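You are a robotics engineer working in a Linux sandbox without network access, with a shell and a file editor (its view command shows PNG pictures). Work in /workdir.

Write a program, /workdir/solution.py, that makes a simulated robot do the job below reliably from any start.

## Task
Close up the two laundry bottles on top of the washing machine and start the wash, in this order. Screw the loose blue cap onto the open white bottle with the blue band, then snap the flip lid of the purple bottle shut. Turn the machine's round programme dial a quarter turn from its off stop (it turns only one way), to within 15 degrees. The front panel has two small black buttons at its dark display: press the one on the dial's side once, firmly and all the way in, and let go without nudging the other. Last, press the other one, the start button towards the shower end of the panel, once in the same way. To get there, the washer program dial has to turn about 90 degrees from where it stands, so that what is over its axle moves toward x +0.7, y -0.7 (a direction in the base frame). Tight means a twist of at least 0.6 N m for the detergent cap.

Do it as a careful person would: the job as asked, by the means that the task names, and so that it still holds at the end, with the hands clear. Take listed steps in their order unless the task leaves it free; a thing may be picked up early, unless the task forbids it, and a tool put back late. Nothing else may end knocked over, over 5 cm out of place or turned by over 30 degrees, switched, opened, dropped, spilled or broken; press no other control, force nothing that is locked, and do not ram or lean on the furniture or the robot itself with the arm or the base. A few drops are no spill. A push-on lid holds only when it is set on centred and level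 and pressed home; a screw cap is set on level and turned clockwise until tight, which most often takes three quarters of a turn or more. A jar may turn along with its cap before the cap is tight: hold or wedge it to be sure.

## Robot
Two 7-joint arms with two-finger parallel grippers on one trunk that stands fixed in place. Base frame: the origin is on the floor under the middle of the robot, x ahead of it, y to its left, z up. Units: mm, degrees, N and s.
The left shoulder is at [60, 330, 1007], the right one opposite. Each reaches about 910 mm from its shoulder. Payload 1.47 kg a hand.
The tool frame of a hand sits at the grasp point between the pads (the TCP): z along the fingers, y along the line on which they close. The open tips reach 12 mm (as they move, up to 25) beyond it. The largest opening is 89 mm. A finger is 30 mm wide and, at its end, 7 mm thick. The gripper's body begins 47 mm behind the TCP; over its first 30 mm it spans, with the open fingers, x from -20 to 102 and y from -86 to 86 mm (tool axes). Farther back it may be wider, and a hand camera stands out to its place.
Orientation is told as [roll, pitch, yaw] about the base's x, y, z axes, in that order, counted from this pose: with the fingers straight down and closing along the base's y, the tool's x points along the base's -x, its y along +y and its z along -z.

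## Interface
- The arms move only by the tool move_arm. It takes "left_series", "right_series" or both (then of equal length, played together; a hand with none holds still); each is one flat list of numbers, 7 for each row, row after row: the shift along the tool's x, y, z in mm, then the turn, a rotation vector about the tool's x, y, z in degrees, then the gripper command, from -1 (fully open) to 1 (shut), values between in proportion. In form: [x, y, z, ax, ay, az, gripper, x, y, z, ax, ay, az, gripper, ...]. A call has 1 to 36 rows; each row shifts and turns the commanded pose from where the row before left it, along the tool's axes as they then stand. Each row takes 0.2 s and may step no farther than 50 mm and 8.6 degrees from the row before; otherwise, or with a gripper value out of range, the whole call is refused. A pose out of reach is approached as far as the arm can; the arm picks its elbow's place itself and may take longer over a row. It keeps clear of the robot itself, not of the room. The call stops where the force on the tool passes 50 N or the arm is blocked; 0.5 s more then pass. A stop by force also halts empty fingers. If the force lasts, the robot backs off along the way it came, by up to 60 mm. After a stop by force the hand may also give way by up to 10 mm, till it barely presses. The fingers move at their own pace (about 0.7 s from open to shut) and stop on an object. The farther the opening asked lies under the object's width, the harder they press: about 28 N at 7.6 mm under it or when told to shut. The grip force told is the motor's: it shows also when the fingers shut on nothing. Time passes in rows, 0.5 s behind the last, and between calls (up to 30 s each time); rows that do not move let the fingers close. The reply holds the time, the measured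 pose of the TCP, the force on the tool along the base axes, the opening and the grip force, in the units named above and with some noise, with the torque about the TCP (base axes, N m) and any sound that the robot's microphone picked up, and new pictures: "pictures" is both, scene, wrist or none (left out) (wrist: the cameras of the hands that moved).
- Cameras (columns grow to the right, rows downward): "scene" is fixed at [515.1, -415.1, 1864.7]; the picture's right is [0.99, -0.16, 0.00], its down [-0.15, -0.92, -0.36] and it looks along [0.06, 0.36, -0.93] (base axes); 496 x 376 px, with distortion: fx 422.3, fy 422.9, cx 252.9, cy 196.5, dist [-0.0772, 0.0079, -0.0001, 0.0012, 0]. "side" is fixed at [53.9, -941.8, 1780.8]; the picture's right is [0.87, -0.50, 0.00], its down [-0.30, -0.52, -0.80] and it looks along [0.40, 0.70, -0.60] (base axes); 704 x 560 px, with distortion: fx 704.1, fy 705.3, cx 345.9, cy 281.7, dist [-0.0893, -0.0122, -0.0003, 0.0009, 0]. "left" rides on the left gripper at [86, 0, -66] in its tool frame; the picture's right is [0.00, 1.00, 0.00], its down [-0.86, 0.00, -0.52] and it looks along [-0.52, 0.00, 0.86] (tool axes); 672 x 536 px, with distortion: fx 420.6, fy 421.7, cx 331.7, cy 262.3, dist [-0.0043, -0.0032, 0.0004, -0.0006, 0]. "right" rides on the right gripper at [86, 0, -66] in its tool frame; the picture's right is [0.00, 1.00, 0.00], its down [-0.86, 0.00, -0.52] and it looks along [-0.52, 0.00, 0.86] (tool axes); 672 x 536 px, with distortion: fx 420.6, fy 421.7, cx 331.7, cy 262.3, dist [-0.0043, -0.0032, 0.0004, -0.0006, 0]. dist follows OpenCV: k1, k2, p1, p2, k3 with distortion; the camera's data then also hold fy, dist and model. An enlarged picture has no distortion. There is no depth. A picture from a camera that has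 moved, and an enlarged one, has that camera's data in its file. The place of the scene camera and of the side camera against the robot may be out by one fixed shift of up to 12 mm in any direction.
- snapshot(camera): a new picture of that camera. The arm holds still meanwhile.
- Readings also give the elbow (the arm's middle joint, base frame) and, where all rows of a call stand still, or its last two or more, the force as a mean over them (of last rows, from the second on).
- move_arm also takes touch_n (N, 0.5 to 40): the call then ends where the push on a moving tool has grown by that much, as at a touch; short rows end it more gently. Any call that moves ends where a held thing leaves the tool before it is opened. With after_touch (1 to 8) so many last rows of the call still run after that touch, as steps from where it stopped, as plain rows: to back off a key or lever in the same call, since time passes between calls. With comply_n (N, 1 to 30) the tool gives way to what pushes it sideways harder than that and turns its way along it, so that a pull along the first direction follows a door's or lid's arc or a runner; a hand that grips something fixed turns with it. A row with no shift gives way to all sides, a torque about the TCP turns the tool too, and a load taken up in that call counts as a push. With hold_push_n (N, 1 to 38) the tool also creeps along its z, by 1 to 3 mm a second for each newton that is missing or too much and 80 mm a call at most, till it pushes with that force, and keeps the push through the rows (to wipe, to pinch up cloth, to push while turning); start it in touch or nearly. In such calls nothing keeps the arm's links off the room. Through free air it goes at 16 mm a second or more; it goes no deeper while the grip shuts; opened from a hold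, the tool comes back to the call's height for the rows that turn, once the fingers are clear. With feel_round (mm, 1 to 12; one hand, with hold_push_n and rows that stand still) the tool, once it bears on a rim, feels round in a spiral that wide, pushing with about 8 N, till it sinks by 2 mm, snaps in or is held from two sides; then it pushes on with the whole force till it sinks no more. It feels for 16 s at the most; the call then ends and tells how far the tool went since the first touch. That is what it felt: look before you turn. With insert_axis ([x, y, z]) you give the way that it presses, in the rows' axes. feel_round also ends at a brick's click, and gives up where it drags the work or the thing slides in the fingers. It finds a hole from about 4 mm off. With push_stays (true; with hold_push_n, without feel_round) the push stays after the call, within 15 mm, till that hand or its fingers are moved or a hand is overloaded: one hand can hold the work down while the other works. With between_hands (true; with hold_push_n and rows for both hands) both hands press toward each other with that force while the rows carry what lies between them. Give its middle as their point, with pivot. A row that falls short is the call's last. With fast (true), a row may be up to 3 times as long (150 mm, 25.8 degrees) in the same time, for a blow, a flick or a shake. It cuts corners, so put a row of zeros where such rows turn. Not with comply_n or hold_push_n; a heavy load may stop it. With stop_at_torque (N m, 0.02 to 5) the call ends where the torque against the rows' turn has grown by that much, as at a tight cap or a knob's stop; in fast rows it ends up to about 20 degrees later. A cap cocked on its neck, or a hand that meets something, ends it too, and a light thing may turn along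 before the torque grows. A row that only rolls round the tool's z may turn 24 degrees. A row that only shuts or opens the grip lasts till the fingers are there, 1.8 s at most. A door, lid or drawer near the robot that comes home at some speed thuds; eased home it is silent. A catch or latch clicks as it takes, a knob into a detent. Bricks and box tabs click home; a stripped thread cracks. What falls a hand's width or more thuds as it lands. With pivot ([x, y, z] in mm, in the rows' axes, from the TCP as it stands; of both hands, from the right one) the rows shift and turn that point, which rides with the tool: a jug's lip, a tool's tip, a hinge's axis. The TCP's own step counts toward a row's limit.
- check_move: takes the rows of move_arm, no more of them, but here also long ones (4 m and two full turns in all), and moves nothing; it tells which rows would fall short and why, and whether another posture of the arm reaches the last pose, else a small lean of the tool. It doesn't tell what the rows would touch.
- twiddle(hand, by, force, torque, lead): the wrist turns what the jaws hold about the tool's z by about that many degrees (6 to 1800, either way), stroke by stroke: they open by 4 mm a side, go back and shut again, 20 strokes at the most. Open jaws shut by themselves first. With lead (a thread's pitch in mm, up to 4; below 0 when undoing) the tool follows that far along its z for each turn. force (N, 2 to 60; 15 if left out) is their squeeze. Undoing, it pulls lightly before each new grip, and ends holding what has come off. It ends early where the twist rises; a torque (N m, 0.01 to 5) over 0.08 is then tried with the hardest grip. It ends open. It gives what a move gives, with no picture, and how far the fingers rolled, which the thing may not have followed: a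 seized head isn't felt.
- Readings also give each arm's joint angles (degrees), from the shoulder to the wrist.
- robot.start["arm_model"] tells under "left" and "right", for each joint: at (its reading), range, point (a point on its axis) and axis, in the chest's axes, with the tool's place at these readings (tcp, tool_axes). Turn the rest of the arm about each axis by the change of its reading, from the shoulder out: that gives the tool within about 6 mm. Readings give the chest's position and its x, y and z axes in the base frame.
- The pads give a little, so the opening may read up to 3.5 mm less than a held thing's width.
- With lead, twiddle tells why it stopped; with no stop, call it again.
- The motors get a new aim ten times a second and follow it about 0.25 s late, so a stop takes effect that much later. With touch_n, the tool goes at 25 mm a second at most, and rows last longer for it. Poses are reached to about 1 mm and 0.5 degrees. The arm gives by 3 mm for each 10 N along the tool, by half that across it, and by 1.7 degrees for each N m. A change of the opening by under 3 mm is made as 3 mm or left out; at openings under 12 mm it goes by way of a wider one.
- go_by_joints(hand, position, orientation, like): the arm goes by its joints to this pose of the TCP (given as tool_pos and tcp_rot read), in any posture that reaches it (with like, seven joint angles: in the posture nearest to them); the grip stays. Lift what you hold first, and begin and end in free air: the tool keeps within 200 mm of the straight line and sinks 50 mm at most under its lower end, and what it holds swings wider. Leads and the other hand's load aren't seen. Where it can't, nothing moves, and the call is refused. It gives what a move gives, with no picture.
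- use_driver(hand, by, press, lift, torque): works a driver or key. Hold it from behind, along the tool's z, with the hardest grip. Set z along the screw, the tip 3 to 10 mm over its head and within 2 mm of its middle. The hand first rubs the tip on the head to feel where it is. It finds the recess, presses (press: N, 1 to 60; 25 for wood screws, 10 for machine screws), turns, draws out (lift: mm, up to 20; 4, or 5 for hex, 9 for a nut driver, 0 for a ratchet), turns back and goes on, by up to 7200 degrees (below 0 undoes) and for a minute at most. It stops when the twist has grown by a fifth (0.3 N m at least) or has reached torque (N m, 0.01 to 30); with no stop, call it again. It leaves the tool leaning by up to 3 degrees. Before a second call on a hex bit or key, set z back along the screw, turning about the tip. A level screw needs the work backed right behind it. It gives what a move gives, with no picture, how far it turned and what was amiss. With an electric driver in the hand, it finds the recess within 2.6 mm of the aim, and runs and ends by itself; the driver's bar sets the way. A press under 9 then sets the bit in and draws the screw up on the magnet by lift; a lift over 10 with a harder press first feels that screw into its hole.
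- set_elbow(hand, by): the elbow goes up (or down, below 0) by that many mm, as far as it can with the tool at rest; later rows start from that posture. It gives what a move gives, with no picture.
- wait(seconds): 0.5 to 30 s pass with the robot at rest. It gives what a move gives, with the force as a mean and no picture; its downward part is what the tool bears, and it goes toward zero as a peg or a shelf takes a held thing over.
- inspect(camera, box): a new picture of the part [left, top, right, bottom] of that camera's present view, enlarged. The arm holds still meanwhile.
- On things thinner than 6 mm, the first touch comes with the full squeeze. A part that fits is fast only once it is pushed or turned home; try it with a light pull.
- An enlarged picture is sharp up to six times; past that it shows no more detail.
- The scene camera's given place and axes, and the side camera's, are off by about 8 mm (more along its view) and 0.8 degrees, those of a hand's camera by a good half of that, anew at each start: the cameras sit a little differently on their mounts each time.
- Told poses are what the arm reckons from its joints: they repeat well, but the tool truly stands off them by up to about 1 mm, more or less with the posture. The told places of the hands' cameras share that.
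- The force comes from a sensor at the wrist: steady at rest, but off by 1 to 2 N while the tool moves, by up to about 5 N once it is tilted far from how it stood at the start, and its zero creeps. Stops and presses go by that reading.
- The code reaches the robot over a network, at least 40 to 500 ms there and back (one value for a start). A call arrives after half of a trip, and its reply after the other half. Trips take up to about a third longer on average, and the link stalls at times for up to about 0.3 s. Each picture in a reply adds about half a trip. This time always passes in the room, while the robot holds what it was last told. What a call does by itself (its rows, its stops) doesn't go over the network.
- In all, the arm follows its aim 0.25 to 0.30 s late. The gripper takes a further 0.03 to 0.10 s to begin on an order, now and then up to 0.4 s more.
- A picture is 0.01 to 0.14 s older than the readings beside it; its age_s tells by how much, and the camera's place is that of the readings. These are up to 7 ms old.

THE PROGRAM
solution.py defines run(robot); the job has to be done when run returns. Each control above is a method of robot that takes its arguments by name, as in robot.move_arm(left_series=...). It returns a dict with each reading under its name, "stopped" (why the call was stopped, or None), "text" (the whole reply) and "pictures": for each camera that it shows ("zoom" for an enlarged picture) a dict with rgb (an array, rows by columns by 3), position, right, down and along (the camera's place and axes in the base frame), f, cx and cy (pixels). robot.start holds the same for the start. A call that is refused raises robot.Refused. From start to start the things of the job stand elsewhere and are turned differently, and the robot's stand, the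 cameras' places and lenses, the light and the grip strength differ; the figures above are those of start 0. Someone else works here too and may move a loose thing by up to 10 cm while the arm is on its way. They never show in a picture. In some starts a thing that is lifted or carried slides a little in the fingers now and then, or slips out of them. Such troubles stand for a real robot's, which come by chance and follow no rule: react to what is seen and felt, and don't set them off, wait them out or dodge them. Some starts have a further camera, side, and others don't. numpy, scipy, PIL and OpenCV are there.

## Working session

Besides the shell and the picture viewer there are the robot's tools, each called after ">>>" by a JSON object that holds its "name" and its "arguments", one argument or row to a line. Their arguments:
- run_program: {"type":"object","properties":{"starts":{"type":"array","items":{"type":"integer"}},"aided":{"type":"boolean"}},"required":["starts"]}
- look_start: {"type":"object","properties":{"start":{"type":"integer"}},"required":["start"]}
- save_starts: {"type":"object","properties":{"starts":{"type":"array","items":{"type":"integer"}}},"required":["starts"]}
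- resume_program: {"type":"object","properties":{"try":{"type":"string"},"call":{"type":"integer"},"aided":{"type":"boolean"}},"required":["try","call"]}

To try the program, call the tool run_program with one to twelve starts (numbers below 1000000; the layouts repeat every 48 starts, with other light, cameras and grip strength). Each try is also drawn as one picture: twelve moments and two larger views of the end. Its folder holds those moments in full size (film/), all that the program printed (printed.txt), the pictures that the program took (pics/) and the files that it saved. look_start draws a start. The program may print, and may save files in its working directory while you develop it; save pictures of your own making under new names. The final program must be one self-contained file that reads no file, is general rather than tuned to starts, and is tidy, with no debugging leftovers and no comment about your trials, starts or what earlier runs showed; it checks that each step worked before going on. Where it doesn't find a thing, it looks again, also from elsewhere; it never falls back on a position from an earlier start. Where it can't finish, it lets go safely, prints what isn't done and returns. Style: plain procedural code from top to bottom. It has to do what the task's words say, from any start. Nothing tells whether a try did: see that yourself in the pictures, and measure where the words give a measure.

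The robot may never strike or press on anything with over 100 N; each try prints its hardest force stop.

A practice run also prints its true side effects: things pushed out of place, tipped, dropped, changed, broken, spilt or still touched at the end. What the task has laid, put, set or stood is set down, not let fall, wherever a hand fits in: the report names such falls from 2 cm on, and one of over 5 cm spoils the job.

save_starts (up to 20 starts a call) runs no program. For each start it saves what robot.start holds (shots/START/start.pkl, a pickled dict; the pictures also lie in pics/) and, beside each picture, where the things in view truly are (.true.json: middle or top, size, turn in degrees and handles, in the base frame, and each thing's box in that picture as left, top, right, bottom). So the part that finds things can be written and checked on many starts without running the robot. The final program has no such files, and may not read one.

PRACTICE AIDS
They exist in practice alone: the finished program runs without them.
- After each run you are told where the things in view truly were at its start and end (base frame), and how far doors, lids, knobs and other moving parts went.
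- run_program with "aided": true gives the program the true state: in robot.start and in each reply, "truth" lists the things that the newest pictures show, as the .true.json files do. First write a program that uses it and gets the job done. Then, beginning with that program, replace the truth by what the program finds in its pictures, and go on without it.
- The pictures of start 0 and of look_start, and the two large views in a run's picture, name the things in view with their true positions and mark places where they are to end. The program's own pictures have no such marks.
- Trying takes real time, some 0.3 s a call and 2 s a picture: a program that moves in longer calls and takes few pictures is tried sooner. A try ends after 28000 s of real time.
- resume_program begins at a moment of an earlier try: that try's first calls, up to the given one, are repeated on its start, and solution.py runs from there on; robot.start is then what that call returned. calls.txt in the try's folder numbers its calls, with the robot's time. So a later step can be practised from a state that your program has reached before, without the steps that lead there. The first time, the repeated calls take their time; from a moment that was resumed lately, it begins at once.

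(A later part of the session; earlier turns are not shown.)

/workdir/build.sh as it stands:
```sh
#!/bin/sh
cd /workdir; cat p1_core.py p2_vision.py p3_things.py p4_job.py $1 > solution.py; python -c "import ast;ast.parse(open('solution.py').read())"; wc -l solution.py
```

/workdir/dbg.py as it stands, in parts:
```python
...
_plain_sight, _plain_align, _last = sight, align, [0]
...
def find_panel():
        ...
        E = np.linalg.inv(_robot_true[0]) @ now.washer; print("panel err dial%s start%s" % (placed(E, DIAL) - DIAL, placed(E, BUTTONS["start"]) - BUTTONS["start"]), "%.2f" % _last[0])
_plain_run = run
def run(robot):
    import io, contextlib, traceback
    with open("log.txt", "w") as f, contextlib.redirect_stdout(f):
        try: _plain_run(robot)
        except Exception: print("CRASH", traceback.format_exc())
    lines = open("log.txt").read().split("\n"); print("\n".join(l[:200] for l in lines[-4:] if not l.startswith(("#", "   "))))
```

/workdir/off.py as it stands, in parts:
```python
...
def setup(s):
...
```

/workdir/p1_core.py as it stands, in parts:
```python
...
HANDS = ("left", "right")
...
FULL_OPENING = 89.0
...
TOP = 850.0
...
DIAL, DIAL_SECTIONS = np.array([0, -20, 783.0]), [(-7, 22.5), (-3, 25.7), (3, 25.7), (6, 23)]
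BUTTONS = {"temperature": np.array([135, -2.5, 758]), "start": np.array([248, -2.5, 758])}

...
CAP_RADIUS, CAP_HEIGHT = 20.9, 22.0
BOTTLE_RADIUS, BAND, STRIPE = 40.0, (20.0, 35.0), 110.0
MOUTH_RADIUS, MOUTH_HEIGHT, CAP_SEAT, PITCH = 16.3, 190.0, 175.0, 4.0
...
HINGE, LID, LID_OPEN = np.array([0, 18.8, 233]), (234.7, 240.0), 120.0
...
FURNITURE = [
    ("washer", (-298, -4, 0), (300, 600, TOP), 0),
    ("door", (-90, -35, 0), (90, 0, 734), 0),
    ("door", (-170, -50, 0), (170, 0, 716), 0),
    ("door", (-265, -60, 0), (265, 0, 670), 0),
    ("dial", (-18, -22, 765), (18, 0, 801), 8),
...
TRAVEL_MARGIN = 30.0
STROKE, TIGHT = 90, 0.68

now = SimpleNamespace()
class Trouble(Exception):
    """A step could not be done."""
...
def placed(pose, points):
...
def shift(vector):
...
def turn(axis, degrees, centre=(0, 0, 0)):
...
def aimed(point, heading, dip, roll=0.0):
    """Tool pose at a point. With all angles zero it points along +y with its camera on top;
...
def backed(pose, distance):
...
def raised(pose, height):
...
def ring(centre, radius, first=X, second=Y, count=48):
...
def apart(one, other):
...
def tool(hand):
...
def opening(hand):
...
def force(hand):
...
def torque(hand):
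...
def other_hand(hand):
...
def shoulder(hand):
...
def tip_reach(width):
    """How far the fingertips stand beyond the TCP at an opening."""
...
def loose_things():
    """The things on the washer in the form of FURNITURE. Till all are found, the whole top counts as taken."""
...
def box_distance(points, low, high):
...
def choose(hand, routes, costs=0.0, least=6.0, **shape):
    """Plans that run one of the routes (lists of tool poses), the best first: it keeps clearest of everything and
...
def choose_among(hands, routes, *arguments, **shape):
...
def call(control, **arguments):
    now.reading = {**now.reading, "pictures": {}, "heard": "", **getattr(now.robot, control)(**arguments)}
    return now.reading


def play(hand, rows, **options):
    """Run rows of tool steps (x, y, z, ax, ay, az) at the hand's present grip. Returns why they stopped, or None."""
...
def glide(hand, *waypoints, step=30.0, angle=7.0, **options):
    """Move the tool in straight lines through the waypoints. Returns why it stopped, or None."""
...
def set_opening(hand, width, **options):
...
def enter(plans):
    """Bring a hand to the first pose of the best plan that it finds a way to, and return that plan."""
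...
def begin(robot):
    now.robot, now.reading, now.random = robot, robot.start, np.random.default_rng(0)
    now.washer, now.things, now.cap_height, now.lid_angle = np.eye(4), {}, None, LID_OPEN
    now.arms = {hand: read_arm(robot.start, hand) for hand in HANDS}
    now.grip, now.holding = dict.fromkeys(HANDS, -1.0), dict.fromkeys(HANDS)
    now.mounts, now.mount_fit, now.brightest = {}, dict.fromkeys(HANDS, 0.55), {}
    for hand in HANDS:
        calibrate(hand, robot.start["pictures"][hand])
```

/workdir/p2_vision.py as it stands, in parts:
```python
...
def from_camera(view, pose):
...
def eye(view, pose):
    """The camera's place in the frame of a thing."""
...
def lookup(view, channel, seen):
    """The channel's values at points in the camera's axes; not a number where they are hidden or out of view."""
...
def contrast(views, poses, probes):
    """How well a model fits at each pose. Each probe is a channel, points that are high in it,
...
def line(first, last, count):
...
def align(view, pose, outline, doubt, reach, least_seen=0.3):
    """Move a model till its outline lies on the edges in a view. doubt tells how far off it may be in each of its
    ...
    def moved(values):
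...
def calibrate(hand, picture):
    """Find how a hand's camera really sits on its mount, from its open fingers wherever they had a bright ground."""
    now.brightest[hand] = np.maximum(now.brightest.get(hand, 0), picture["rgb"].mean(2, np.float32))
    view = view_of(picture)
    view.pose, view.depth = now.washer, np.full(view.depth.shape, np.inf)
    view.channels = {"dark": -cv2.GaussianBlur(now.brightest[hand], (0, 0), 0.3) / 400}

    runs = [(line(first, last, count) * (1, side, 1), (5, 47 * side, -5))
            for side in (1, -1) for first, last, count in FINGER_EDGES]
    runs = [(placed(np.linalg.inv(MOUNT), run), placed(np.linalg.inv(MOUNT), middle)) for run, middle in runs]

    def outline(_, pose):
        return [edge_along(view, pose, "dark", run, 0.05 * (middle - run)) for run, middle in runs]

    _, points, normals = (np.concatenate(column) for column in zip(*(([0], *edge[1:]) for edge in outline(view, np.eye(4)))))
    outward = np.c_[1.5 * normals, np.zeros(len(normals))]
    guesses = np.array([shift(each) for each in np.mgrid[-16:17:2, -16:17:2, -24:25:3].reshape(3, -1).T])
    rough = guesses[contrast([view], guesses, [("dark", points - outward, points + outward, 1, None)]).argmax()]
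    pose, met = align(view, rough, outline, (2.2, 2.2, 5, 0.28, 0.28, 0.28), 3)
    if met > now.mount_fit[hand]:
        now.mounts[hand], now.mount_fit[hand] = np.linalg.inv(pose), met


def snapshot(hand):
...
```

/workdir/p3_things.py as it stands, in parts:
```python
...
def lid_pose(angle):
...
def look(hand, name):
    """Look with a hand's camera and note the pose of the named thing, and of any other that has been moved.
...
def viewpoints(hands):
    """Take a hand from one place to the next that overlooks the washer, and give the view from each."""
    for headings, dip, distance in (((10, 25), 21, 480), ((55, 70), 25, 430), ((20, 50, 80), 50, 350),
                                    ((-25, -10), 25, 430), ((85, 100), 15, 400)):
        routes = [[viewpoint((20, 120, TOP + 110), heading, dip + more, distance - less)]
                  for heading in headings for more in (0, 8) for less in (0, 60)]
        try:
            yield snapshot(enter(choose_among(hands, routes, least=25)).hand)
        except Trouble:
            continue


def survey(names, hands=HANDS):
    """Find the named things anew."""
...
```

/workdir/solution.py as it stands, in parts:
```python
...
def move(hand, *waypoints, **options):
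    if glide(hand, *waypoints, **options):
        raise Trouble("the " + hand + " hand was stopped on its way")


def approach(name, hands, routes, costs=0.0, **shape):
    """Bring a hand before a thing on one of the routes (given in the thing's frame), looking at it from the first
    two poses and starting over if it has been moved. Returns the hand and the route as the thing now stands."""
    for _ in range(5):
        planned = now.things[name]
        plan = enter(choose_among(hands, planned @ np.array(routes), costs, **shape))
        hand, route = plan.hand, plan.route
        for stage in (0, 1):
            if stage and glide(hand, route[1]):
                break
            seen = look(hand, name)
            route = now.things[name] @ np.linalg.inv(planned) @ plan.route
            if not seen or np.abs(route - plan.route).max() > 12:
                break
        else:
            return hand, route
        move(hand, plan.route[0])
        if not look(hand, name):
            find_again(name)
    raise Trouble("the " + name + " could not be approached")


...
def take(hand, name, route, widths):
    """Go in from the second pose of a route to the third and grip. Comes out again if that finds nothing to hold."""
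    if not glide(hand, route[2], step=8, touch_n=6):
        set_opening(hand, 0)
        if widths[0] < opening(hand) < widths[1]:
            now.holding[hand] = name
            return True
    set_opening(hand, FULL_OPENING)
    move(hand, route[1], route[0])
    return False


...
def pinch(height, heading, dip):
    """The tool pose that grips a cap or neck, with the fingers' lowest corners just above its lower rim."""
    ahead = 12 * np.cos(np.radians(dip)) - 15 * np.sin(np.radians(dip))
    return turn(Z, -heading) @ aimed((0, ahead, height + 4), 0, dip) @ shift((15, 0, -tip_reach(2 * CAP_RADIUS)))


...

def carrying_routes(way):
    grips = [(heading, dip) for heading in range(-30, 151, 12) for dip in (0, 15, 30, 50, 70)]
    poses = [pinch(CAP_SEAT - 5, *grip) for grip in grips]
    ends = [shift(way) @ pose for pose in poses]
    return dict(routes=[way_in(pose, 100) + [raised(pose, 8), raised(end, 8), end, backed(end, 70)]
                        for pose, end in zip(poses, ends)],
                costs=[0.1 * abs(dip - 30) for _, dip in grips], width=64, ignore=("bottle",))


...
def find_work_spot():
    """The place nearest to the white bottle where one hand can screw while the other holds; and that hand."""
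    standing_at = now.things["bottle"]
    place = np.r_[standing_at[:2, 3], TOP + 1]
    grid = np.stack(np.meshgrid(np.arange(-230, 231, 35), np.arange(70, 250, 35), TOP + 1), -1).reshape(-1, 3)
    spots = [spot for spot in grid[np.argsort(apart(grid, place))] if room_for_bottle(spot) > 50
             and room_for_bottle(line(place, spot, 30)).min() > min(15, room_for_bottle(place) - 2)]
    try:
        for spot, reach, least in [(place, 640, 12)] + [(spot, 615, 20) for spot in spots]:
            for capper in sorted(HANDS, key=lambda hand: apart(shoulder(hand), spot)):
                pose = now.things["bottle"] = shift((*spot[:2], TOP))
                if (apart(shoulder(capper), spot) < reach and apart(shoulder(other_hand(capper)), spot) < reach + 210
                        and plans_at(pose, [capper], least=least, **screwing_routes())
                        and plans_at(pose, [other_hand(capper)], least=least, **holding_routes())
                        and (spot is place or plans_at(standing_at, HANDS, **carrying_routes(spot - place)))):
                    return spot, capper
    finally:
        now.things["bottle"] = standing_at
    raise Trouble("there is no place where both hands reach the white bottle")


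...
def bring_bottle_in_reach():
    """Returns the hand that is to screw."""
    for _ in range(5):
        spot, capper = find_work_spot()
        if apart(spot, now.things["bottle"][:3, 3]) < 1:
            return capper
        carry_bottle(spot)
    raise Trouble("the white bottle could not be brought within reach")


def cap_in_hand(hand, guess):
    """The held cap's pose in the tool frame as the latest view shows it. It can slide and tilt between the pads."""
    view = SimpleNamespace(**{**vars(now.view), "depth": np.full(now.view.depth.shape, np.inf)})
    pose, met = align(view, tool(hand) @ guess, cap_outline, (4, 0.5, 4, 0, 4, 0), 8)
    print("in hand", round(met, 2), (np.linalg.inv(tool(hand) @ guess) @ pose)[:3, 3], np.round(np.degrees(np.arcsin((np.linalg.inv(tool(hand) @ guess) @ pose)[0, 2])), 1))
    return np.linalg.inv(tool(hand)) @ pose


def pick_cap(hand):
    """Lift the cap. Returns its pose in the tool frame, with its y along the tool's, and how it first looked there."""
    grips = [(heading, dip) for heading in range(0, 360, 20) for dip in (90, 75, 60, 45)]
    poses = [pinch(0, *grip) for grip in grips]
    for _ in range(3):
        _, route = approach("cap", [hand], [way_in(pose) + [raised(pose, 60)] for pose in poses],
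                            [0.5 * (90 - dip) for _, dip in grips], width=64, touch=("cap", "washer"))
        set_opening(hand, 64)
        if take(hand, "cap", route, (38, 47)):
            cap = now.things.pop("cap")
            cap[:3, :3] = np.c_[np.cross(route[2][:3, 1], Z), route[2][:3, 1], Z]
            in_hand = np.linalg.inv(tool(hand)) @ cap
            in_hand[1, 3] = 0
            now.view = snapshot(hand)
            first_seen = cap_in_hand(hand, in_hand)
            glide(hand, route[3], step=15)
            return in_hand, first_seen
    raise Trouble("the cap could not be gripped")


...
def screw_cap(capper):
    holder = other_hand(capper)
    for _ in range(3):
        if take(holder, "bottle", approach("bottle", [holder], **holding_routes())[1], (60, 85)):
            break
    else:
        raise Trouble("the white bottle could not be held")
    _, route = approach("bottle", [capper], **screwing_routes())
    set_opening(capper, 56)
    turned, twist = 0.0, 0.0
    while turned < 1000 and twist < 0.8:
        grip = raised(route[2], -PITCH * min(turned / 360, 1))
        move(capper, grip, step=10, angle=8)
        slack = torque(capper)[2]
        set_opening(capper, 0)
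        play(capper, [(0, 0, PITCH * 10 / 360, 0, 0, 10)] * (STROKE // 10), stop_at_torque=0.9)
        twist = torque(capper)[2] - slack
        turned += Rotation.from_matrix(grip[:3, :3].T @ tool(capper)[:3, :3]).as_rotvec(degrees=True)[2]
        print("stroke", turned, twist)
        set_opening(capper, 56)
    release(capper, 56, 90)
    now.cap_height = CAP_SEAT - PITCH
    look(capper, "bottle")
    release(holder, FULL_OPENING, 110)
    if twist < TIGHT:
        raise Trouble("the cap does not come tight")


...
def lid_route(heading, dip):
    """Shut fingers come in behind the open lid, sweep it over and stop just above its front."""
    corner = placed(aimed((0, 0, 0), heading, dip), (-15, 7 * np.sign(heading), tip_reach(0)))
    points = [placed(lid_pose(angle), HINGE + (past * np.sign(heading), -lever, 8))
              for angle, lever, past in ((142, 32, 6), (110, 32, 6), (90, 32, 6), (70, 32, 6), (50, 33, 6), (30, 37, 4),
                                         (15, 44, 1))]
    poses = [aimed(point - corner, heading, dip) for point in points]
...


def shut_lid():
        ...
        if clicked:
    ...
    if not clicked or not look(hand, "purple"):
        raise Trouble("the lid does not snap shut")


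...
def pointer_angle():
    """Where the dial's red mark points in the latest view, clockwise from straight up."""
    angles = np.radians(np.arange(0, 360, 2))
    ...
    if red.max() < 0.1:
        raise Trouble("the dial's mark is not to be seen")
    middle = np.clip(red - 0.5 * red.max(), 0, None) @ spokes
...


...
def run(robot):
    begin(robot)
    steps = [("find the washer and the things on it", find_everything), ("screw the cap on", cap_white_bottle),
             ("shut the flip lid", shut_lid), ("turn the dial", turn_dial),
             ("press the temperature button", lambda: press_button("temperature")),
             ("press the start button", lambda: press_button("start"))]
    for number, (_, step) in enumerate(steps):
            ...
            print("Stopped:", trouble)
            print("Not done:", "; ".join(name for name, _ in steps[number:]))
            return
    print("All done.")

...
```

```bash
cd /workdir && export OMP_NUM_THREADS=1 OPENBLAS_NUM_THREADS=1 && cp p4_job.py old_p4_a.txt && python - <<'E'
s=open('p2_vision.py').read()
old=s[s.index("    _, points, normals = (np.concatenate(column) for column in zip(*(([0]"):s.index("    pose, met = align(view, rough, outline, (2.2")]
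new='''    probes = [("dark", points - np.c_[normals, np.zeros(len(points))] * 1.5,
               points + np.c_[normals, np.zeros(len(points))] * 1.5, len(points), None)
              for _, points, normals in outline(view, np.eye(4))]
    guesses = np.array([shift(each) for each in np.mgrid[-18:19:2, -18:19:2, -30:31:3].reshape(3, -1).T])
    rough = guesses[contrast([view], guesses, probes).argmax()]
'''
s=s.replace(old,new).replace("np.inf)\n    view.channels = {\"dark\": -cv2.GaussianBlur(now.brightest[hand], (0, 0), 0.3) / 400}\n\n    runs","np.inf)\n    view.channels = {\"dark\": -cv2.GaussianBlur(now.brightest[hand], (0, 0), 0.3) / 400}\n    runs")
open('p2_vision.py','w').write(s)
s=open('p1_core.py').read()
s=s.replace('''**getattr(now.robot, control)(**arguments)}
    return now.reading''','''**getattr(now.robot, control)(**arguments)}
    now.clicks += "click" in now.reading["heard"]
    return now.reading''')
s=s.replace('''    now.grip, now.holding = dict.fromkeys(HANDS, -1.0), dict.fromkeys(HANDS)
''','''    now.grip, now.holding = dict.fromkeys(HANDS, -1.0), dict.fromkeys(HANDS)
    now.clicks, now.turned, now.bottle_home, now.off_stop, now.pressed = 0, 0.0, None, None, set()
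''')
s=s.replace("STROKE, TIGHT = 90, 0.68","STROKE, TIGHT = 90, 0.65")
open('p1_core.py','w').write(s)
E
cat > p4_job.py <<'E'


# ------------------------------------------------------------------ taking hold

def move(hand, *waypoints, **options):
    if glide(hand, *waypoints, **options):
        raise Trouble("the " + hand + " hand was stopped on its way")


def plans_at(pose, hands, routes, **options):
    return choose_among(hands, pose @ np.array(routes), **options)


def approach(name, hands, **routes):
    """Bring a hand before a thing on one of the routes (given in the thing's frame), looking at it from the first
    two poses and starting over if it has been moved. Returns the hand and the route as the thing now stands."""
    for _ in range(3):
        if name not in now.things:
            find_again(name)
        planned = now.things[name]
        plan = enter(plans_at(planned, hands, **routes))
        hand, route = plan.hand, plan.route
        for stage in (0, 1):
            if stage and glide(hand, route[1]):
                break
            seen = look(hand, name)
            route = now.things[name] @ np.linalg.inv(planned) @ plan.route
            if not seen or np.abs(route - plan.route).max() > 12:
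                break
        else:
            return hand, route
        move(hand, plan.route[0])
        if not look(hand, name):
            del now.things[name]
    raise Trouble("the " + name + " could not be approached")


def find_again(name):
    if name == "panel":
        return find_panel()
    return survey([name], [hand for hand in HANDS if now.holding[hand] != "bottle"])


def take(hand, name, route, widths):
    """Go in from the second pose of a route to the third and grip. Comes out again if that finds nothing to hold."""
    if not glide(hand, route[2], step=8, touch_n=6):
        set_opening(hand, 0)
        if widths[0] < opening(hand) < widths[1]:
            now.holding[hand] = name
            return
    set_opening(hand, min(widths[1] + 20, FULL_OPENING))
    move(hand, route[1], route[0])
    raise Trouble("the " + name + " could not be gripped")


def release(hand, width, distance):
    set_opening(hand, width)
    now.holding[hand] = None
    move(hand, backed(tool(hand), distance))
    set_opening(hand, FULL_OPENING)


def pinch(height, heading, dip):
    """The tool pose that grips a cap or neck, with the fingers' lowest corners just above its lower rim."""
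    ahead = 12 * np.cos(np.radians(dip)) - 15 * np.sin(np.radians(dip))
    return turn(Z, -heading) @ aimed((0, ahead, height + 4), 0, dip) @ shift((15, 0, -tip_reach(2 * CAP_RADIUS)))


def way_in(pose, far=110, near=45):
    return [backed(pose, far), backed(pose, near), pose]


def free_spots(radius, goal):
    """Places on the washer's top with room for a thing of that radius, the nearest to a goal first."""
    grid = np.stack(np.meshgrid(np.arange(-230, 231, 35), np.arange(70, 290, 35), TOP), -1).reshape(-1, 3)
    return [spot for spot in grid[np.argsort(apart(grid, goal))] if room(spot) > radius]


def room(points):
    """How far each point on the washer's top is from the shelves and from all things but the white bottle."""
    return np.min([box_distance(points, low, high) - rounding for name, low, high, rounding in FURNITURE + loose_things()
                   if name in ("cap", "purple", "jar", "shelves")], 0)


# ------------------------------------------------------------------ moving the white bottle

def holding_routes():
    grips = [(heading, dip) for heading in range(-40, 141, 12) for dip in (0, 6)]
    return dict(routes=[way_in(aimed((80 - dip) * Z, heading, dip), 120, 70) for heading, dip in grips],
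                costs=[0.3 * dip for _, dip in grips], width=FULL_OPENING, ignore=("bottle",))


def screwing_routes():
    grips = [pinch(CAP_SEAT, heading, 90) for heading in range(0, 360, 15)]
    return dict(routes=[way_in(grip, 90) + [grip @ turn(Z, STROKE)] for grip in grips], width=64, touch=("bottle",))


def carrying_routes(way, least):
    grips = [(heading, dip) for heading in range(-30, 151, 12) for dip in (0, 15, 30, 50, 70)]
    poses = [pinch(CAP_SEAT - 5, *grip) for grip in grips]
    ends = [shift(way) @ pose for pose in poses]
    return dict(routes=[way_in(pose, 100) + [raised(pose, 8), raised(end, 8), end, backed(end, 70)]
                        for pose, end in zip(poses, ends)],
                costs=[0.1 * abs(dip - 30) for _, dip in grips], least=least, width=64, ignore=("bottle",))


def find_work_spot():
    """The place nearest to the white bottle where one hand can screw while the other holds; and that hand."""
    standing_at = now.things["bottle"]
    place = standing_at[:3, 3]
    try:
        for spot, reach, least in [(place, 640, 12)] + [(spot, 615, 20) for spot in free_spots(90, place)]:
            pose = now.things["bottle"] = shift(spot)
            for capper in sorted(HANDS, key=lambda hand: apart(shoulder(hand), spot)):
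                if (apart(shoulder(capper), spot) < reach and apart(shoulder(other_hand(capper)), spot) < reach + 210
                        and plans_at(pose, [capper], least=least, **screwing_routes())
                        and plans_at(pose, [other_hand(capper)], least=least, **holding_routes())):
                    return spot, capper
    finally:
        now.things["bottle"] = standing_at
    raise Trouble("there is no place where both hands reach the white bottle")


def next_leg(goal):
    """The routes that take the white bottle in a straight line to a goal, or else as near to it as can be."""
    pose, place = now.things["bottle"], now.things["bottle"][:3, 3]
    gaps = [plan.gap for plan in plans_at(pose, HANDS, **carrying_routes(np.zeros(3), 1))]
    for spot in [goal, *ring(goal, 20, count=8), *free_spots(BOTTLE_RADIUS + 20, goal)]:
        if (gaps and apart(spot, goal) < apart(place, goal) - 5 and room(spot) > BOTTLE_RADIUS + 15
                and room(line(place, spot, 30)).min() > min(BOTTLE_RADIUS + 12, room(place) - 2)):
            routes = carrying_routes(spot - place, min(0.7 * max(gaps), 10))
            if plans_at(pose, HANDS, **routes):
                return routes
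    raise Trouble("the white bottle can't be carried")


def carry_bottle(goal):
    """Take the white bottle by its neck and stand it at a goal, or nearer to it. Leaves it if it has been moved."""
    place = now.things["bottle"][:3, 3]
    hand, route = approach("bottle", HANDS, **next_leg(goal))
    if apart(now.things["bottle"][:3, 3], place) > 20:
        return move(hand, route[0])
    set_opening(hand, 64)
    take(hand, "bottle", route, (30, 47))
    if now.bottle_home is None:
        now.bottle_home = now.things["bottle"][:3, 3]
    glide(hand, route[3], route[4], step=12)
    glide(hand, raised(tool(hand), route[5][2, 3] - tool(hand)[2, 3] - 1), step=2, touch_n=6)
    now.things["bottle"] = shift(np.r_[tool(hand)[:2, 3] - route[2][:2, 3], 0]) @ now.things["bottle"]
    release(hand, 64, 70)
    return look(hand, "bottle") or find_again("bottle")


def bring_bottle_in_reach():
    """Returns the hand that is to screw."""
    for _ in range(5):
        if "bottle" not in now.things:
            find_again("bottle")
        spot, capper = find_work_spot()
        if apart(spot, now.things["bottle"][:3, 3]) < 1:
            return capper
        carry_bottle(spot)
    raise Trouble("the white bottle could not be brought within reach")


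def put_bottle_back():
    for _ in range(5):
        if "bottle" not in now.things:
            find_again("bottle")
        if now.bottle_home is None or apart(now.bottle_home, now.things["bottle"][:3, 3]) < 30:
            return
        carry_bottle(now.bottle_home)
    raise Trouble("the white bottle is not back in its place")


# ------------------------------------------------------------------ the white bottle's cap

def cap_in_hand(hand, guess):
    """The held cap's pose in the tool frame as the latest view shows it. It can slide and tilt between the pads."""
    view = SimpleNamespace(**{**vars(now.view), "depth": np.full(now.view.depth.shape, np.inf)})
    pose, _ = align(view, tool(hand) @ guess, cap_outline, (4, 0.5, 4, 0, 4, 0), 8)
    return np.linalg.inv(tool(hand)) @ pose


def pick_cap(hand):
    """Lift the cap. Returns its pose in the tool frame, with its y along the tool's, and how it first looked there."""
    grips = [(heading, dip) for heading in range(0, 360, 20) for dip in (90, 75, 60, 45)]
    poses = [pinch(0, *grip) for grip in grips]
    _, route = approach("cap", [hand], routes=[way_in(pose) + [raised(pose, 60)] for pose in poses],
                        costs=[0.5 * (90 - dip) for _, dip in grips], width=64, touch=("cap", "washer"))
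    set_opening(hand, 64)
    take(hand, "cap", route, (38, 47))
    cap, now.cap_taken_at = now.things.pop("cap"), tool(hand)
    cap[:3, :3] = np.c_[np.cross(route[2][:3, 1], Z), route[2][:3, 1], Z]
    in_hand = np.linalg.inv(tool(hand)) @ cap
    in_hand[1, 3] = 0
    now.view = snapshot(hand)
    first_seen = cap_in_hand(hand, in_hand)
    move(hand, route[3], step=15)
    return in_hand, first_seen


def set_cap_on():
    """Fetch the cap and set it on the bottle's neck; where it lands on the rim, feel round for the middle."""
    if now.cap_height is not None:
        return
    hand = bring_bottle_in_reach()
    in_hand, seen = pick_cap(hand)
    for _ in range(3):
        poses = [turn(Z, angle) @ raised(np.linalg.inv(in_hand), MOUTH_HEIGHT) for angle in range(0, 360, 15)]
        _, route = approach("bottle", [hand], touch=("bottle",),
                            routes=[way_in(pose, 110, 90)[:2] + [raised(pose, 10), raised(pose, -15)] for pose in poses])
        if opening(hand) < 38:
            raise Trouble("the cap has slipped out of the fingers")
        slide = cap_in_hand(hand, seen) @ np.linalg.inv(seen)
        in_hand, seen, route = slide @ in_hand, slide @ seen, route @ np.linalg.inv(slide)
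        if slide[0, 0] > np.cos(np.radians(4)):
            break
    for offset in (np.zeros(3), *ring(np.zeros(3), 2.5, count=6)):
        move(hand, shift(offset) @ route[2], step=15)
        if not glide(hand, shift(offset) @ raised(route[3], -6), step=2, touch_n=3):
            break
        if (tool(hand) @ in_hand)[2, 3] < TOP + CAP_SEAT + 6:
            now.cap_height = CAP_SEAT
            return release(hand, 64, 90)
    move(hand, route[2], route[1])
    raise Trouble("the cap does not go onto the neck")


def screw_cap():
    """One hand holds the bottle; the other turns the cap, stroke by stroke, till it is tight."""
    capper = bring_bottle_in_reach()
    holder = other_hand(capper)
    take(holder, "bottle", approach("bottle", [holder], **holding_routes())[1], (60, 85))
    _, route = approach("bottle", [capper], **screwing_routes())
    set_opening(capper, 56)
    tight = False
    for _ in range(9):
        grip = raised(route[2], -PITCH * min(now.turned / 360, 1))
        move(capper, grip, step=10, angle=8)
        slack = torque(capper)[2]
        now.holding[capper] = "bottle"
        set_opening(capper, 0)
        stopped = play(capper, [(0, 0, PITCH * 3 / 360, 0, 0, 3)] * (STROKE // 3), stop_at_torque=0.85)
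        tight = "torque" in (stopped or "") or torque(capper)[2] - slack > TIGHT + 0.1
        now.turned += Rotation.from_matrix(grip[:3, :3].T @ tool(capper)[:3, :3]).as_rotvec(degrees=True)[2]
        set_opening(capper, 56)
        if tight:
            break
    release(capper, 56, 90)
    now.cap_height = CAP_SEAT - PITCH
    look(capper, "bottle")
    release(holder, FULL_OPENING, 110)
    if not tight:
        raise Trouble("the cap does not come tight")


# ------------------------------------------------------------------ the purple bottle's lid

def lid_route(heading, dip):
    """Shut fingers come in behind the open lid, sweep it over and stop just above its front."""
    corner = placed(aimed((0, 0, 0), heading, dip), (-15, 7 * np.sign(heading), tip_reach(0)))
    points = [placed(lid_pose(angle), HINGE + (past * np.sign(heading), -lever, 8))
              for angle, lever, past in ((142, 32, 6), (110, 32, 6), (90, 32, 6), (70, 32, 6), (50, 33, 6), (30, 37, 4),
                                         (15, 44, 1))]
    poses = [aimed(point - corner, heading, dip) for point in points]
    return [backed(poses[0], 90), backed(poses[0], 60), *poses, raised(poses[-1], -12), raised(poses[-1], 30),
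            backed(raised(poses[-1], 30), 90)]


def shut_lid():
    if now.lid_angle == 0:
        return
    ways = [(heading, dip) for heading in (50, 65, 80, 95, 110, 125, -55, -75, -95) for dip in (6, 12, 20, 30, 40)]
    hand, route = approach("purple", HANDS, routes=[lid_route(*way) for way in ways], width=0, touch=("purple",),
                           costs=[0.15 * abs(abs(heading) - 90) + 0.15 * abs(dip - 25) for heading, dip in ways])
    set_opening(hand, 0)
    clicks, push = now.clicks, 0
    if not glide(hand, *route[2:-3], step=5, touch_n=6) and glide(hand, raised(route[-3], -6), step=2, touch_n=4):
        for push in (20, 28, 34, 38):
            play(hand, np.zeros((12, 6)), hold_push_n=push, insert_axis=(tool(hand)[:3, :3].T @ -Z).tolist())
            if now.clicks > clicks:
                now.lid_angle = 0
                break
    move(hand, raised(tool(hand), 20 + 1.2 * push), step=10)
    move(hand, backed(tool(hand), 90))
    set_opening(hand, FULL_OPENING)
    if now.lid_angle or not look(hand, "purple"):
        raise Trouble("the lid does not snap shut")


# ------------------------------------------------------------------ the panel

def pointer_angle():
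    """Where the dial's red mark points in the latest view, clockwise from straight up."""
    angles = np.radians(np.arange(0, 360, 2))
    spokes = np.c_[np.sin(angles), 0 * angles, np.cos(angles)]
    points = DIAL + DIAL_SECTIONS[0][0] * Y + np.arange(10, 21)[:, None, None] * spokes
    red = np.nan_to_num(lookup(now.view, "red", placed(from_camera(now.view, now.things["panel"]), points))).mean(0)
    if red.max() < 0.1:
        raise Trouble("the dial's mark is not to be seen")
    middle = np.clip(red - 0.5 * red.max(), 0, None) @ spokes
    return np.degrees(np.arctan2(middle[0], middle[2]))


def turn_dial():
    """Turn the dial till its mark stands a quarter turn clockwise of where it first stood."""
    routes, costs = [], []
    for dip in (0, 15, 30):
        for roll in range(-135, 46, 15):
            grip = turn(Y, roll, DIAL) @ backed(aimed(DIAL, 0, dip), 15)
            turns = [turn(Y, angle, DIAL) @ grip for angle in (30, 60, 90)]
            routes.append(way_in(grip, 80, 40) + turns + [backed(turns[-1], 70)])
            costs.append(0.15 * dip)
    hand, route = approach("panel", HANDS, routes=routes, costs=costs, least=2, width=66, touch=("dial",))
    if now.off_stop is None:
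        now.off_stop = pointer_angle()
    by, dial = now.off_stop + 90 - pointer_angle(), placed(now.things["panel"], DIAL)
    if abs(by) < 8:
        return move(hand, route[0])
    set_opening(hand, 66)
    take(hand, "dial", route, (46, 56))
    glide(hand, *(turn(now.things["panel"][:3, 1], angle, dial) @ route[2] for angle in np.linspace(0, by, 19)[1:]))
    release(hand, 66, 70)
    if not look(hand, "panel") or abs(now.off_stop + 90 - pointer_angle()) > 8:
        raise Trouble("the dial does not stand at a quarter turn")


def digits():
    """How bright the display is, place by place, in the latest view."""
    points = np.stack(np.meshgrid(np.arange(135, 246, 2), 0, np.arange(778, 816, 2)), -1).reshape(-1, 3)
    return -lookup(now.view, "dark", placed(from_camera(now.view, now.things["panel"]), points))


def press_button(name):
    """Press with one edge of the shut fingers' ends, which lies parallel to the panel. The press has counted
    if the button clicked or the display changed; it is then never repeated."""
    if name in now.pressed:
        return
    ways = [(roll, tilt) for roll in range(-60, 61, 20) for tilt in (18, 28, 38, 48)]
    poses = [shift(BUTTONS[name]) @ turn(Y, roll) @ aimed((0, 0, 0), 0, tilt) @ shift((-15, 0, -tip_reach(0)))
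             for roll, tilt in ways]
    hand, route = approach("panel", HANDS, routes=[way_in(pose, 110, 70)[:2] + [shift(-10 * Y) @ pose, pose] for pose in poses],
                           costs=[0.1 * abs(roll) + 0.3 * tilt for roll, tilt in ways], width=0, touch=("washer",))
    set_opening(hand, 0)
    look(hand, "panel")
    before = digits()
    move(hand, route[2], step=15)
    normal = now.things["panel"][:3, 1]
    inward, slack = np.r_[tool(hand)[:3, :3].T @ normal, 0, 0, 0], force(hand)
    depth, push, firm, clicks = 0, 0, 36, now.clicks
    while push < firm and depth < 50:
        stopped = play(hand, [1.5 * inward] * (2 if depth else 6))
        depth, push = depth + (3 if depth else 9), (slack - force(hand)) @ normal
        if now.clicks > clicks and name not in now.pressed:
            firm = np.clip(push + 12, 18, firm)
            now.pressed.add(name)
        if stopped:
            break
    play(hand, [-depth / 4 * inward] * 4)
    move(hand, route[1])
    if look(hand, "panel") and np.mean(np.abs(digits() - before) > 0.4) > 0.12:
        now.pressed.add(name)
    move(hand, route[0])
    set_opening(hand, FULL_OPENING)
    if name not in now.pressed:
        del now.things["panel"]
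        raise Trouble("the " + name + " button did not answer")


# ------------------------------------------------------------------ the job

def let_go():
    """Open both hands. A held cap is first put back on the washer's top; from anything else the hand draws back."""
    for hand in sorted(HANDS, key=lambda hand: -tool(hand)[2, 3]):
        if now.holding[hand] == "cap" and opening(hand) > 30:
            enter(choose(hand, [way_in(now.cap_taken_at)], touch=("washer",)))
            glide(hand, raised(now.cap_taken_at, -3), step=5, touch_n=3)
        if now.holding[hand]:
            release(hand, FULL_OPENING, 90 * (opening(hand) > 30))
        set_opening(hand, FULL_OPENING)


def attempt(step):
    """Try a step up to four times; each step takes up the work where it stands. Returns whether it is done."""
    for _ in range(4):
        try:
            step()
            return True
        except (Trouble, now.robot.Refused) as trouble:
            print("Trouble:", trouble)
        try:
            let_go()
        except (Trouble, now.robot.Refused) as trouble:
            print("Trouble in letting go:", trouble)
    return False


def run(robot):
    begin(robot)
    steps = [("find the washer and the things on it", find_everything), ("set the cap on", set_cap_on),
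             ("screw the cap tight", screw_cap), ("shut the flip lid", shut_lid),
             ("put the white bottle back", put_bottle_back), ("turn the dial", turn_dial),
             ("press the temperature button", lambda: press_button("temperature")),
             ("press the start button", lambda: press_button("start"))]
    undone = []
    for number, (task, step) in enumerate(steps):
        if not attempt(step):
            undone.append(task)
            if step is not put_bottle_back:
                undone += [later for later, _ in steps[number + 1:]]
                break
    print("Not done: " + "; ".join(undone) if undone else "All done.")
E
python - <<'E'
s=open('/workdir/dbg.py').read()
s=s.replace('''_plain_run = run''','''_plain_cih = cap_in_hand
def cap_in_hand(hand, guess):
    _last[0] = 0; p = _plain_cih(hand, guess); d = np.linalg.inv(guess) @ p
    print("in hand %.2f" % _last[0], d[:3, 3], "tilt %.1f" % np.degrees(np.arcsin(d[0, 2]))); return p
_plain_pointer = pointer_angle
def pointer_angle():
    a = _plain_pointer(); print("pointer %.1f" % a); return a
_plain_digits, _dig = digits, [None]
def digits():
    d = _plain_digits()
    if _dig[0] is not None: print("digits change %.2f hidden %.2f" % (np.mean(np.abs(d - _dig[0]) > 0.4), np.isnan(d).mean()))
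    _dig[0] = d; return d
_plain_run = run''')
s=s.replace('''print("\\n".join(l[:200] for l in lines[-4:] if not l.startswith(("#", "   "))))''','''print("\\n".join(l[:200] for l in lines if l.startswith(("Trouble", "Not done", "All done", "CRASH"))))''')
open('/workdir/dbg.py','w').write(s)
E
cat > t23.py <<'E'
from off import *
import off
for s in [int(a) for a in sys.argv[1:]]:
    d,th=setup(s); t=time.process_time(); home=b=now.things['bottle'][:3,3]; out=f'{s} {b[:2]}'
    def leg(goal):
        r=next_leg(goal); p=plans_at(now.things['bottle'],HANDS,**r)[0]; z=p.route[0][:3,2]
        now.things['bottle']=shift(p.route[5][:3,3]-p.route[2][:3,3])@now.things['bottle']
        return f' ->{now.things["bottle"][:2,3].round()} {p.hand[0]} h{np.degrees(np.arctan2(z[0],z[1])):.0f} d{np.degrees(np.arcsin(-z[2])):.0f} g{p.gap:.0f} r{p.reserve:.0f}'
    try:
        for _ in range(5):
            spot,capper=find_work_spot()
            if apart(spot,now.things['bottle'][:3,3])<1: break
            out+=leg(spot)
        out+=f' |{capper}|'
        del now.things['cap']; now.cap_height=171; now.lid_angle=0
        for _ in range(5):
            if apart(home,now.things['bottle'][:3,3])<30: break
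            out+=leg(home)
    except Trouble as e: out+=f' {e}'
    print(out,f'{time.process_time()-t:.1f}s',flush=True)
E
(python t23.py $(seq 0 23) > /tmp/a.txt &  python t23.py $(seq 24 47) > /tmp/b.txt; wait); cat /tmp/a.txt /tmp/b.txt
```

```text
0 [-224.2   82.7] |left| 1.0s
1 [-178.9  251. ] |left| 0.6s
2 [-248.2  187.4] |left| 0.8s
3 [ -4.9 289.2] ->[-230.  175.] l h18 d30 g22 r46 |left| ->[-19. 275.] l h18 d30 g36 r46 12.2s
4 [-107.5  205.1] ->[-230.  175.] r h-18 d30 g78 r59 |left| ->[-107.  205.] r h-30 d30 g60 r61 10.5s
5 [-198.7  207.2] ->[-230.  140.] l h90 d30 g53 r38 |left| ->[-199.  207.] r h-30 d30 g97 r58 9.5s
6 [-171.1  220.6] ->[-230.  140.] r h-30 d30 g84 r67 |left| ->[-171.  221.] r h-30 d30 g84 r64 11.7s
7 [-23.3 289.2] ->[-160.   70.] l h6 d30 g28 r42 |left| ->[-37. 275.] l h6 d30 g43 r52 10.4s
8 [ 70.  287.8] ->[-230.  175.] l h54 d15 g8 r31 |left| ->[ 56. 274.] l h54 d30 g15 r32 7.7s
9 [-241.8  244.7] |left| 0.5s
10 [-115.3  241.1] ->[-230.  175.] r h-18 d30 g70 r59 |left| ->[-115.  241.] r h-30 d30 g62 r61 12.0s
11 [-254.6  132.9] |left| 0.7s
12 [-55.2 299.8] ->[-230.  210.] r h-6 d15 g20 r35 |left| ->[-55. 280.] r h-6 d30 g38 r45 5.1s
13 [-16.3 211.4] ->[-195.  105.] r h54 d30 g39 r59 |left| ->[-16. 211.] r h42 d30 g35 r49 10.5s
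14 [-169.   130.8] |left| 1.0s
15 [-97.6 188.1] ->[-230.  210.] l h30 d30 g94 r47 |left| ->[-98. 188.] l h6 d30 g93 r64 8.1s
16 [-224.2  239.7] ->[-230.  140.] r h-30 d30 g65 r47 |left| ->[-224.  240.] r h-30 d30 g65 r46 7.7s
17 [-166.9  128.7] |left| 0.9s
18 [-47.4 270.8] ->[-230.  210.] l h18 d30 g40 r57 |left| ->[-47. 271.] l h18 d30 g40 r56 7.2s
19 [-57.3 225.6] ->[-160.   70.] l h30 d30 g75 r50 |left| ->[-57. 226.] l h18 d30 g65 r52 11.5s
20 [-179.6  271.5] ->[-230.  140.] r h-6 d30 g46 r43 |left| ->[-180.  272.] r h-18 d30 g39 r36 10.1s
21 [-199.   55.] |left| 0.8s
22 [-234.  285.] ->[-230.  105.] l h-30 d50 g15 r33 |left| ->[-248.  271.] l h6 d15 g49 r13 5.1s
23 [-166.9  241.8] ->[-230.  175.] l h-18 d30 g69 r57 |left| ->[-167.  242.] r h-30 d30 g63 r61 8.9s
24 [-173.2  119.5] |left| 0.9s
25 [-248.  120.] |left| 0.9s
26 [-95.5 211.4] ->[-230.  175.] l h30 d30 g93 r36 |left| ->[-95. 211.] l h6 d30 g87 r57 11.7s
27 [-240.4  291.3] ->[-230.  210.] r h-6 d30 g27 r56 |left| ->[-255.  277.] r h-6 d30 g41 r47 5.6s
28 [-65.1 264.5] ->[-230.  175.] l h30 d30 g40 r36 |left| ->[-65. 264.] l h6 d30 g53 r56 10.1s
29 [-24.  237.6] ->[-230.  175.] l h42 d30 g52 r30 |left| ->[-24. 238.] l h18 d30 g37 r45 11.4s
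30 [-234.8  268.7] ->[-230.  210.] l h-6 d30 g49 r57 |left| ->[-235.  269.] l h6 d30 g49 r56 5.0s
31 [-146.   83.] |left| 0.9s
32 [-216.  251.] ->[-230.  140.] l h-6 d30 g67 r25 |left| ->[-216.  251.] l h-6 d30 g67 r24 4.8s
33 [-193.  164.] |left| 0.8s
34 [-237.6   56.6] |left| 0.9s
35 [-264.5  175.4] |left| 0.7s
36 [-102.5  268. ] ->[-230.  210.] l h6 d30 g50 r57 |left| ->[-103.  268.] r h-18 d30 g43 r62 9.9s
37 [-103.9  194.5] ->[-230.  210.] r h-30 d30 g68 r64 |left| ->[-104.  194.] r h-30 d30 g61 r62 9.1s
38 [-248.9  101.8] |left| 0.6s
39 [-244.7  117.4] |left| 0.8s
40 [-107.  235.] ->[-160.   70.] l h54 d70 g43 r37 |left| ->[-107.  235.] l h18 d30 g76 r33 6.2s
41 [-229.1  284.3] ->[-230.  175.] l h6 d30 g34 r56 |left| ->[-243.  270.] l h6 d30 g48 r54 8.3s
42 [-167.6  123.7] |left| 0.8s
43 [-136.5  249.6] ->[-230.  210.] r h-30 d30 g55 r61 |left| ->[-136.  250.] r h-30 d30 g55 r58 9.0s
44 [-181.   195.2] ->[-230.  140.] l h90 d30 g65 r36 |left| ->[-181.  195.] l h102 d30 g42 r45 9.7sTraceback (most recent call last):
  File "/workdir/t23.py", line 13, in <module>
    out+=leg(spot)
         ~~~^^^^^^
  File "/workdir/t23.py", line 6, in leg
    r=next_leg(goal); p=plans_at(now.things['bottle'],HANDS,**r)[0]; z=p.route[0][:3,2]
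                        ~~~~~~~~~~~~~~~~~~~~~~~~~~~~~~~~~~~~~~~~^^^
IndexError: list index out of range
```

```bash
cd /workdir && export OMP_NUM_THREADS=1 OPENBLAS_NUM_THREADS=1 && python - <<'E'
s=open('p4_job.py').read()
old='''            routes = carrying_routes(spot - place, min(0.7 * max(gaps), 10))
            if plans_at(pose, HANDS, **routes):
                return routes
'''
new='''            plans = plans_at(pose, HANDS, least=min(0.7 * max(gaps), 10), **carrying_routes(spot - place))
            routes = [np.linalg.inv(pose) @ plan.route for plan in plans if plan.reserve > 15]
            if routes:
                return dict(routes=routes[:4], least=1, **plans[0].shape)
'''
assert old in s
s=s.replace(old,new).replace("**carrying_routes(np.zeros(3), 1))]","least=1, **carrying_routes(np.zeros(3)))]").replace("def carrying_routes(way, least):","def carrying_routes(way):").replace("for _, dip in grips], least=least, width=64","for _, dip in grips], width=64")
open('p4_job.py','w').write(s)
E
(python t23.py 45 46 47 > /tmp/a.txt &  python t23.py 8 22 40 3 > /tmp/b.txt; wait); cat /tmp/a.txt /tmp/b.txt; ./build.sh dbg.py
```

```text
45 [ 61. 275.] ->[-195.  105.] l h66 d30 g12 r18 |left| ->[ 41. 275.] l h54 d50 g19 r21 6.2s
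46 [-91.9 246.1] ->[-230.  175.] r h-18 d30 g62 r59 |left| ->[-92. 246.] r h-30 d30 g40 r61 13.4s
47 [ -6.4 286.4] ->[-230.  175.] l h18 d30 g24 r42 |left| ->[-21. 272.] r h18 d30 g39 r55 10.2s
8 [ 70.  287.8] ->[-230.  175.] l h54 d15 g8 r31 |left| ->[ 56. 274.] l h54 d30 g15 r32 7.7s
22 [-234.  285.] ->[-230.  105.] l h-30 d50 g15 r38 |left| ->[-234.  265.] l h-30 d50 g35 r36 6.5s
40 [-107.  235.] ->[-160.   70.] l h66 d70 g39 r35 |left| ->[-107.  235.] l h54 d70 g43 r36 6.8s
3 [ -4.9 289.2] ->[-230.  175.] l h18 d30 g22 r47 |left| ->[-19. 275.] l h18 d30 g36 r46 14.5s
1434 solution.py
```

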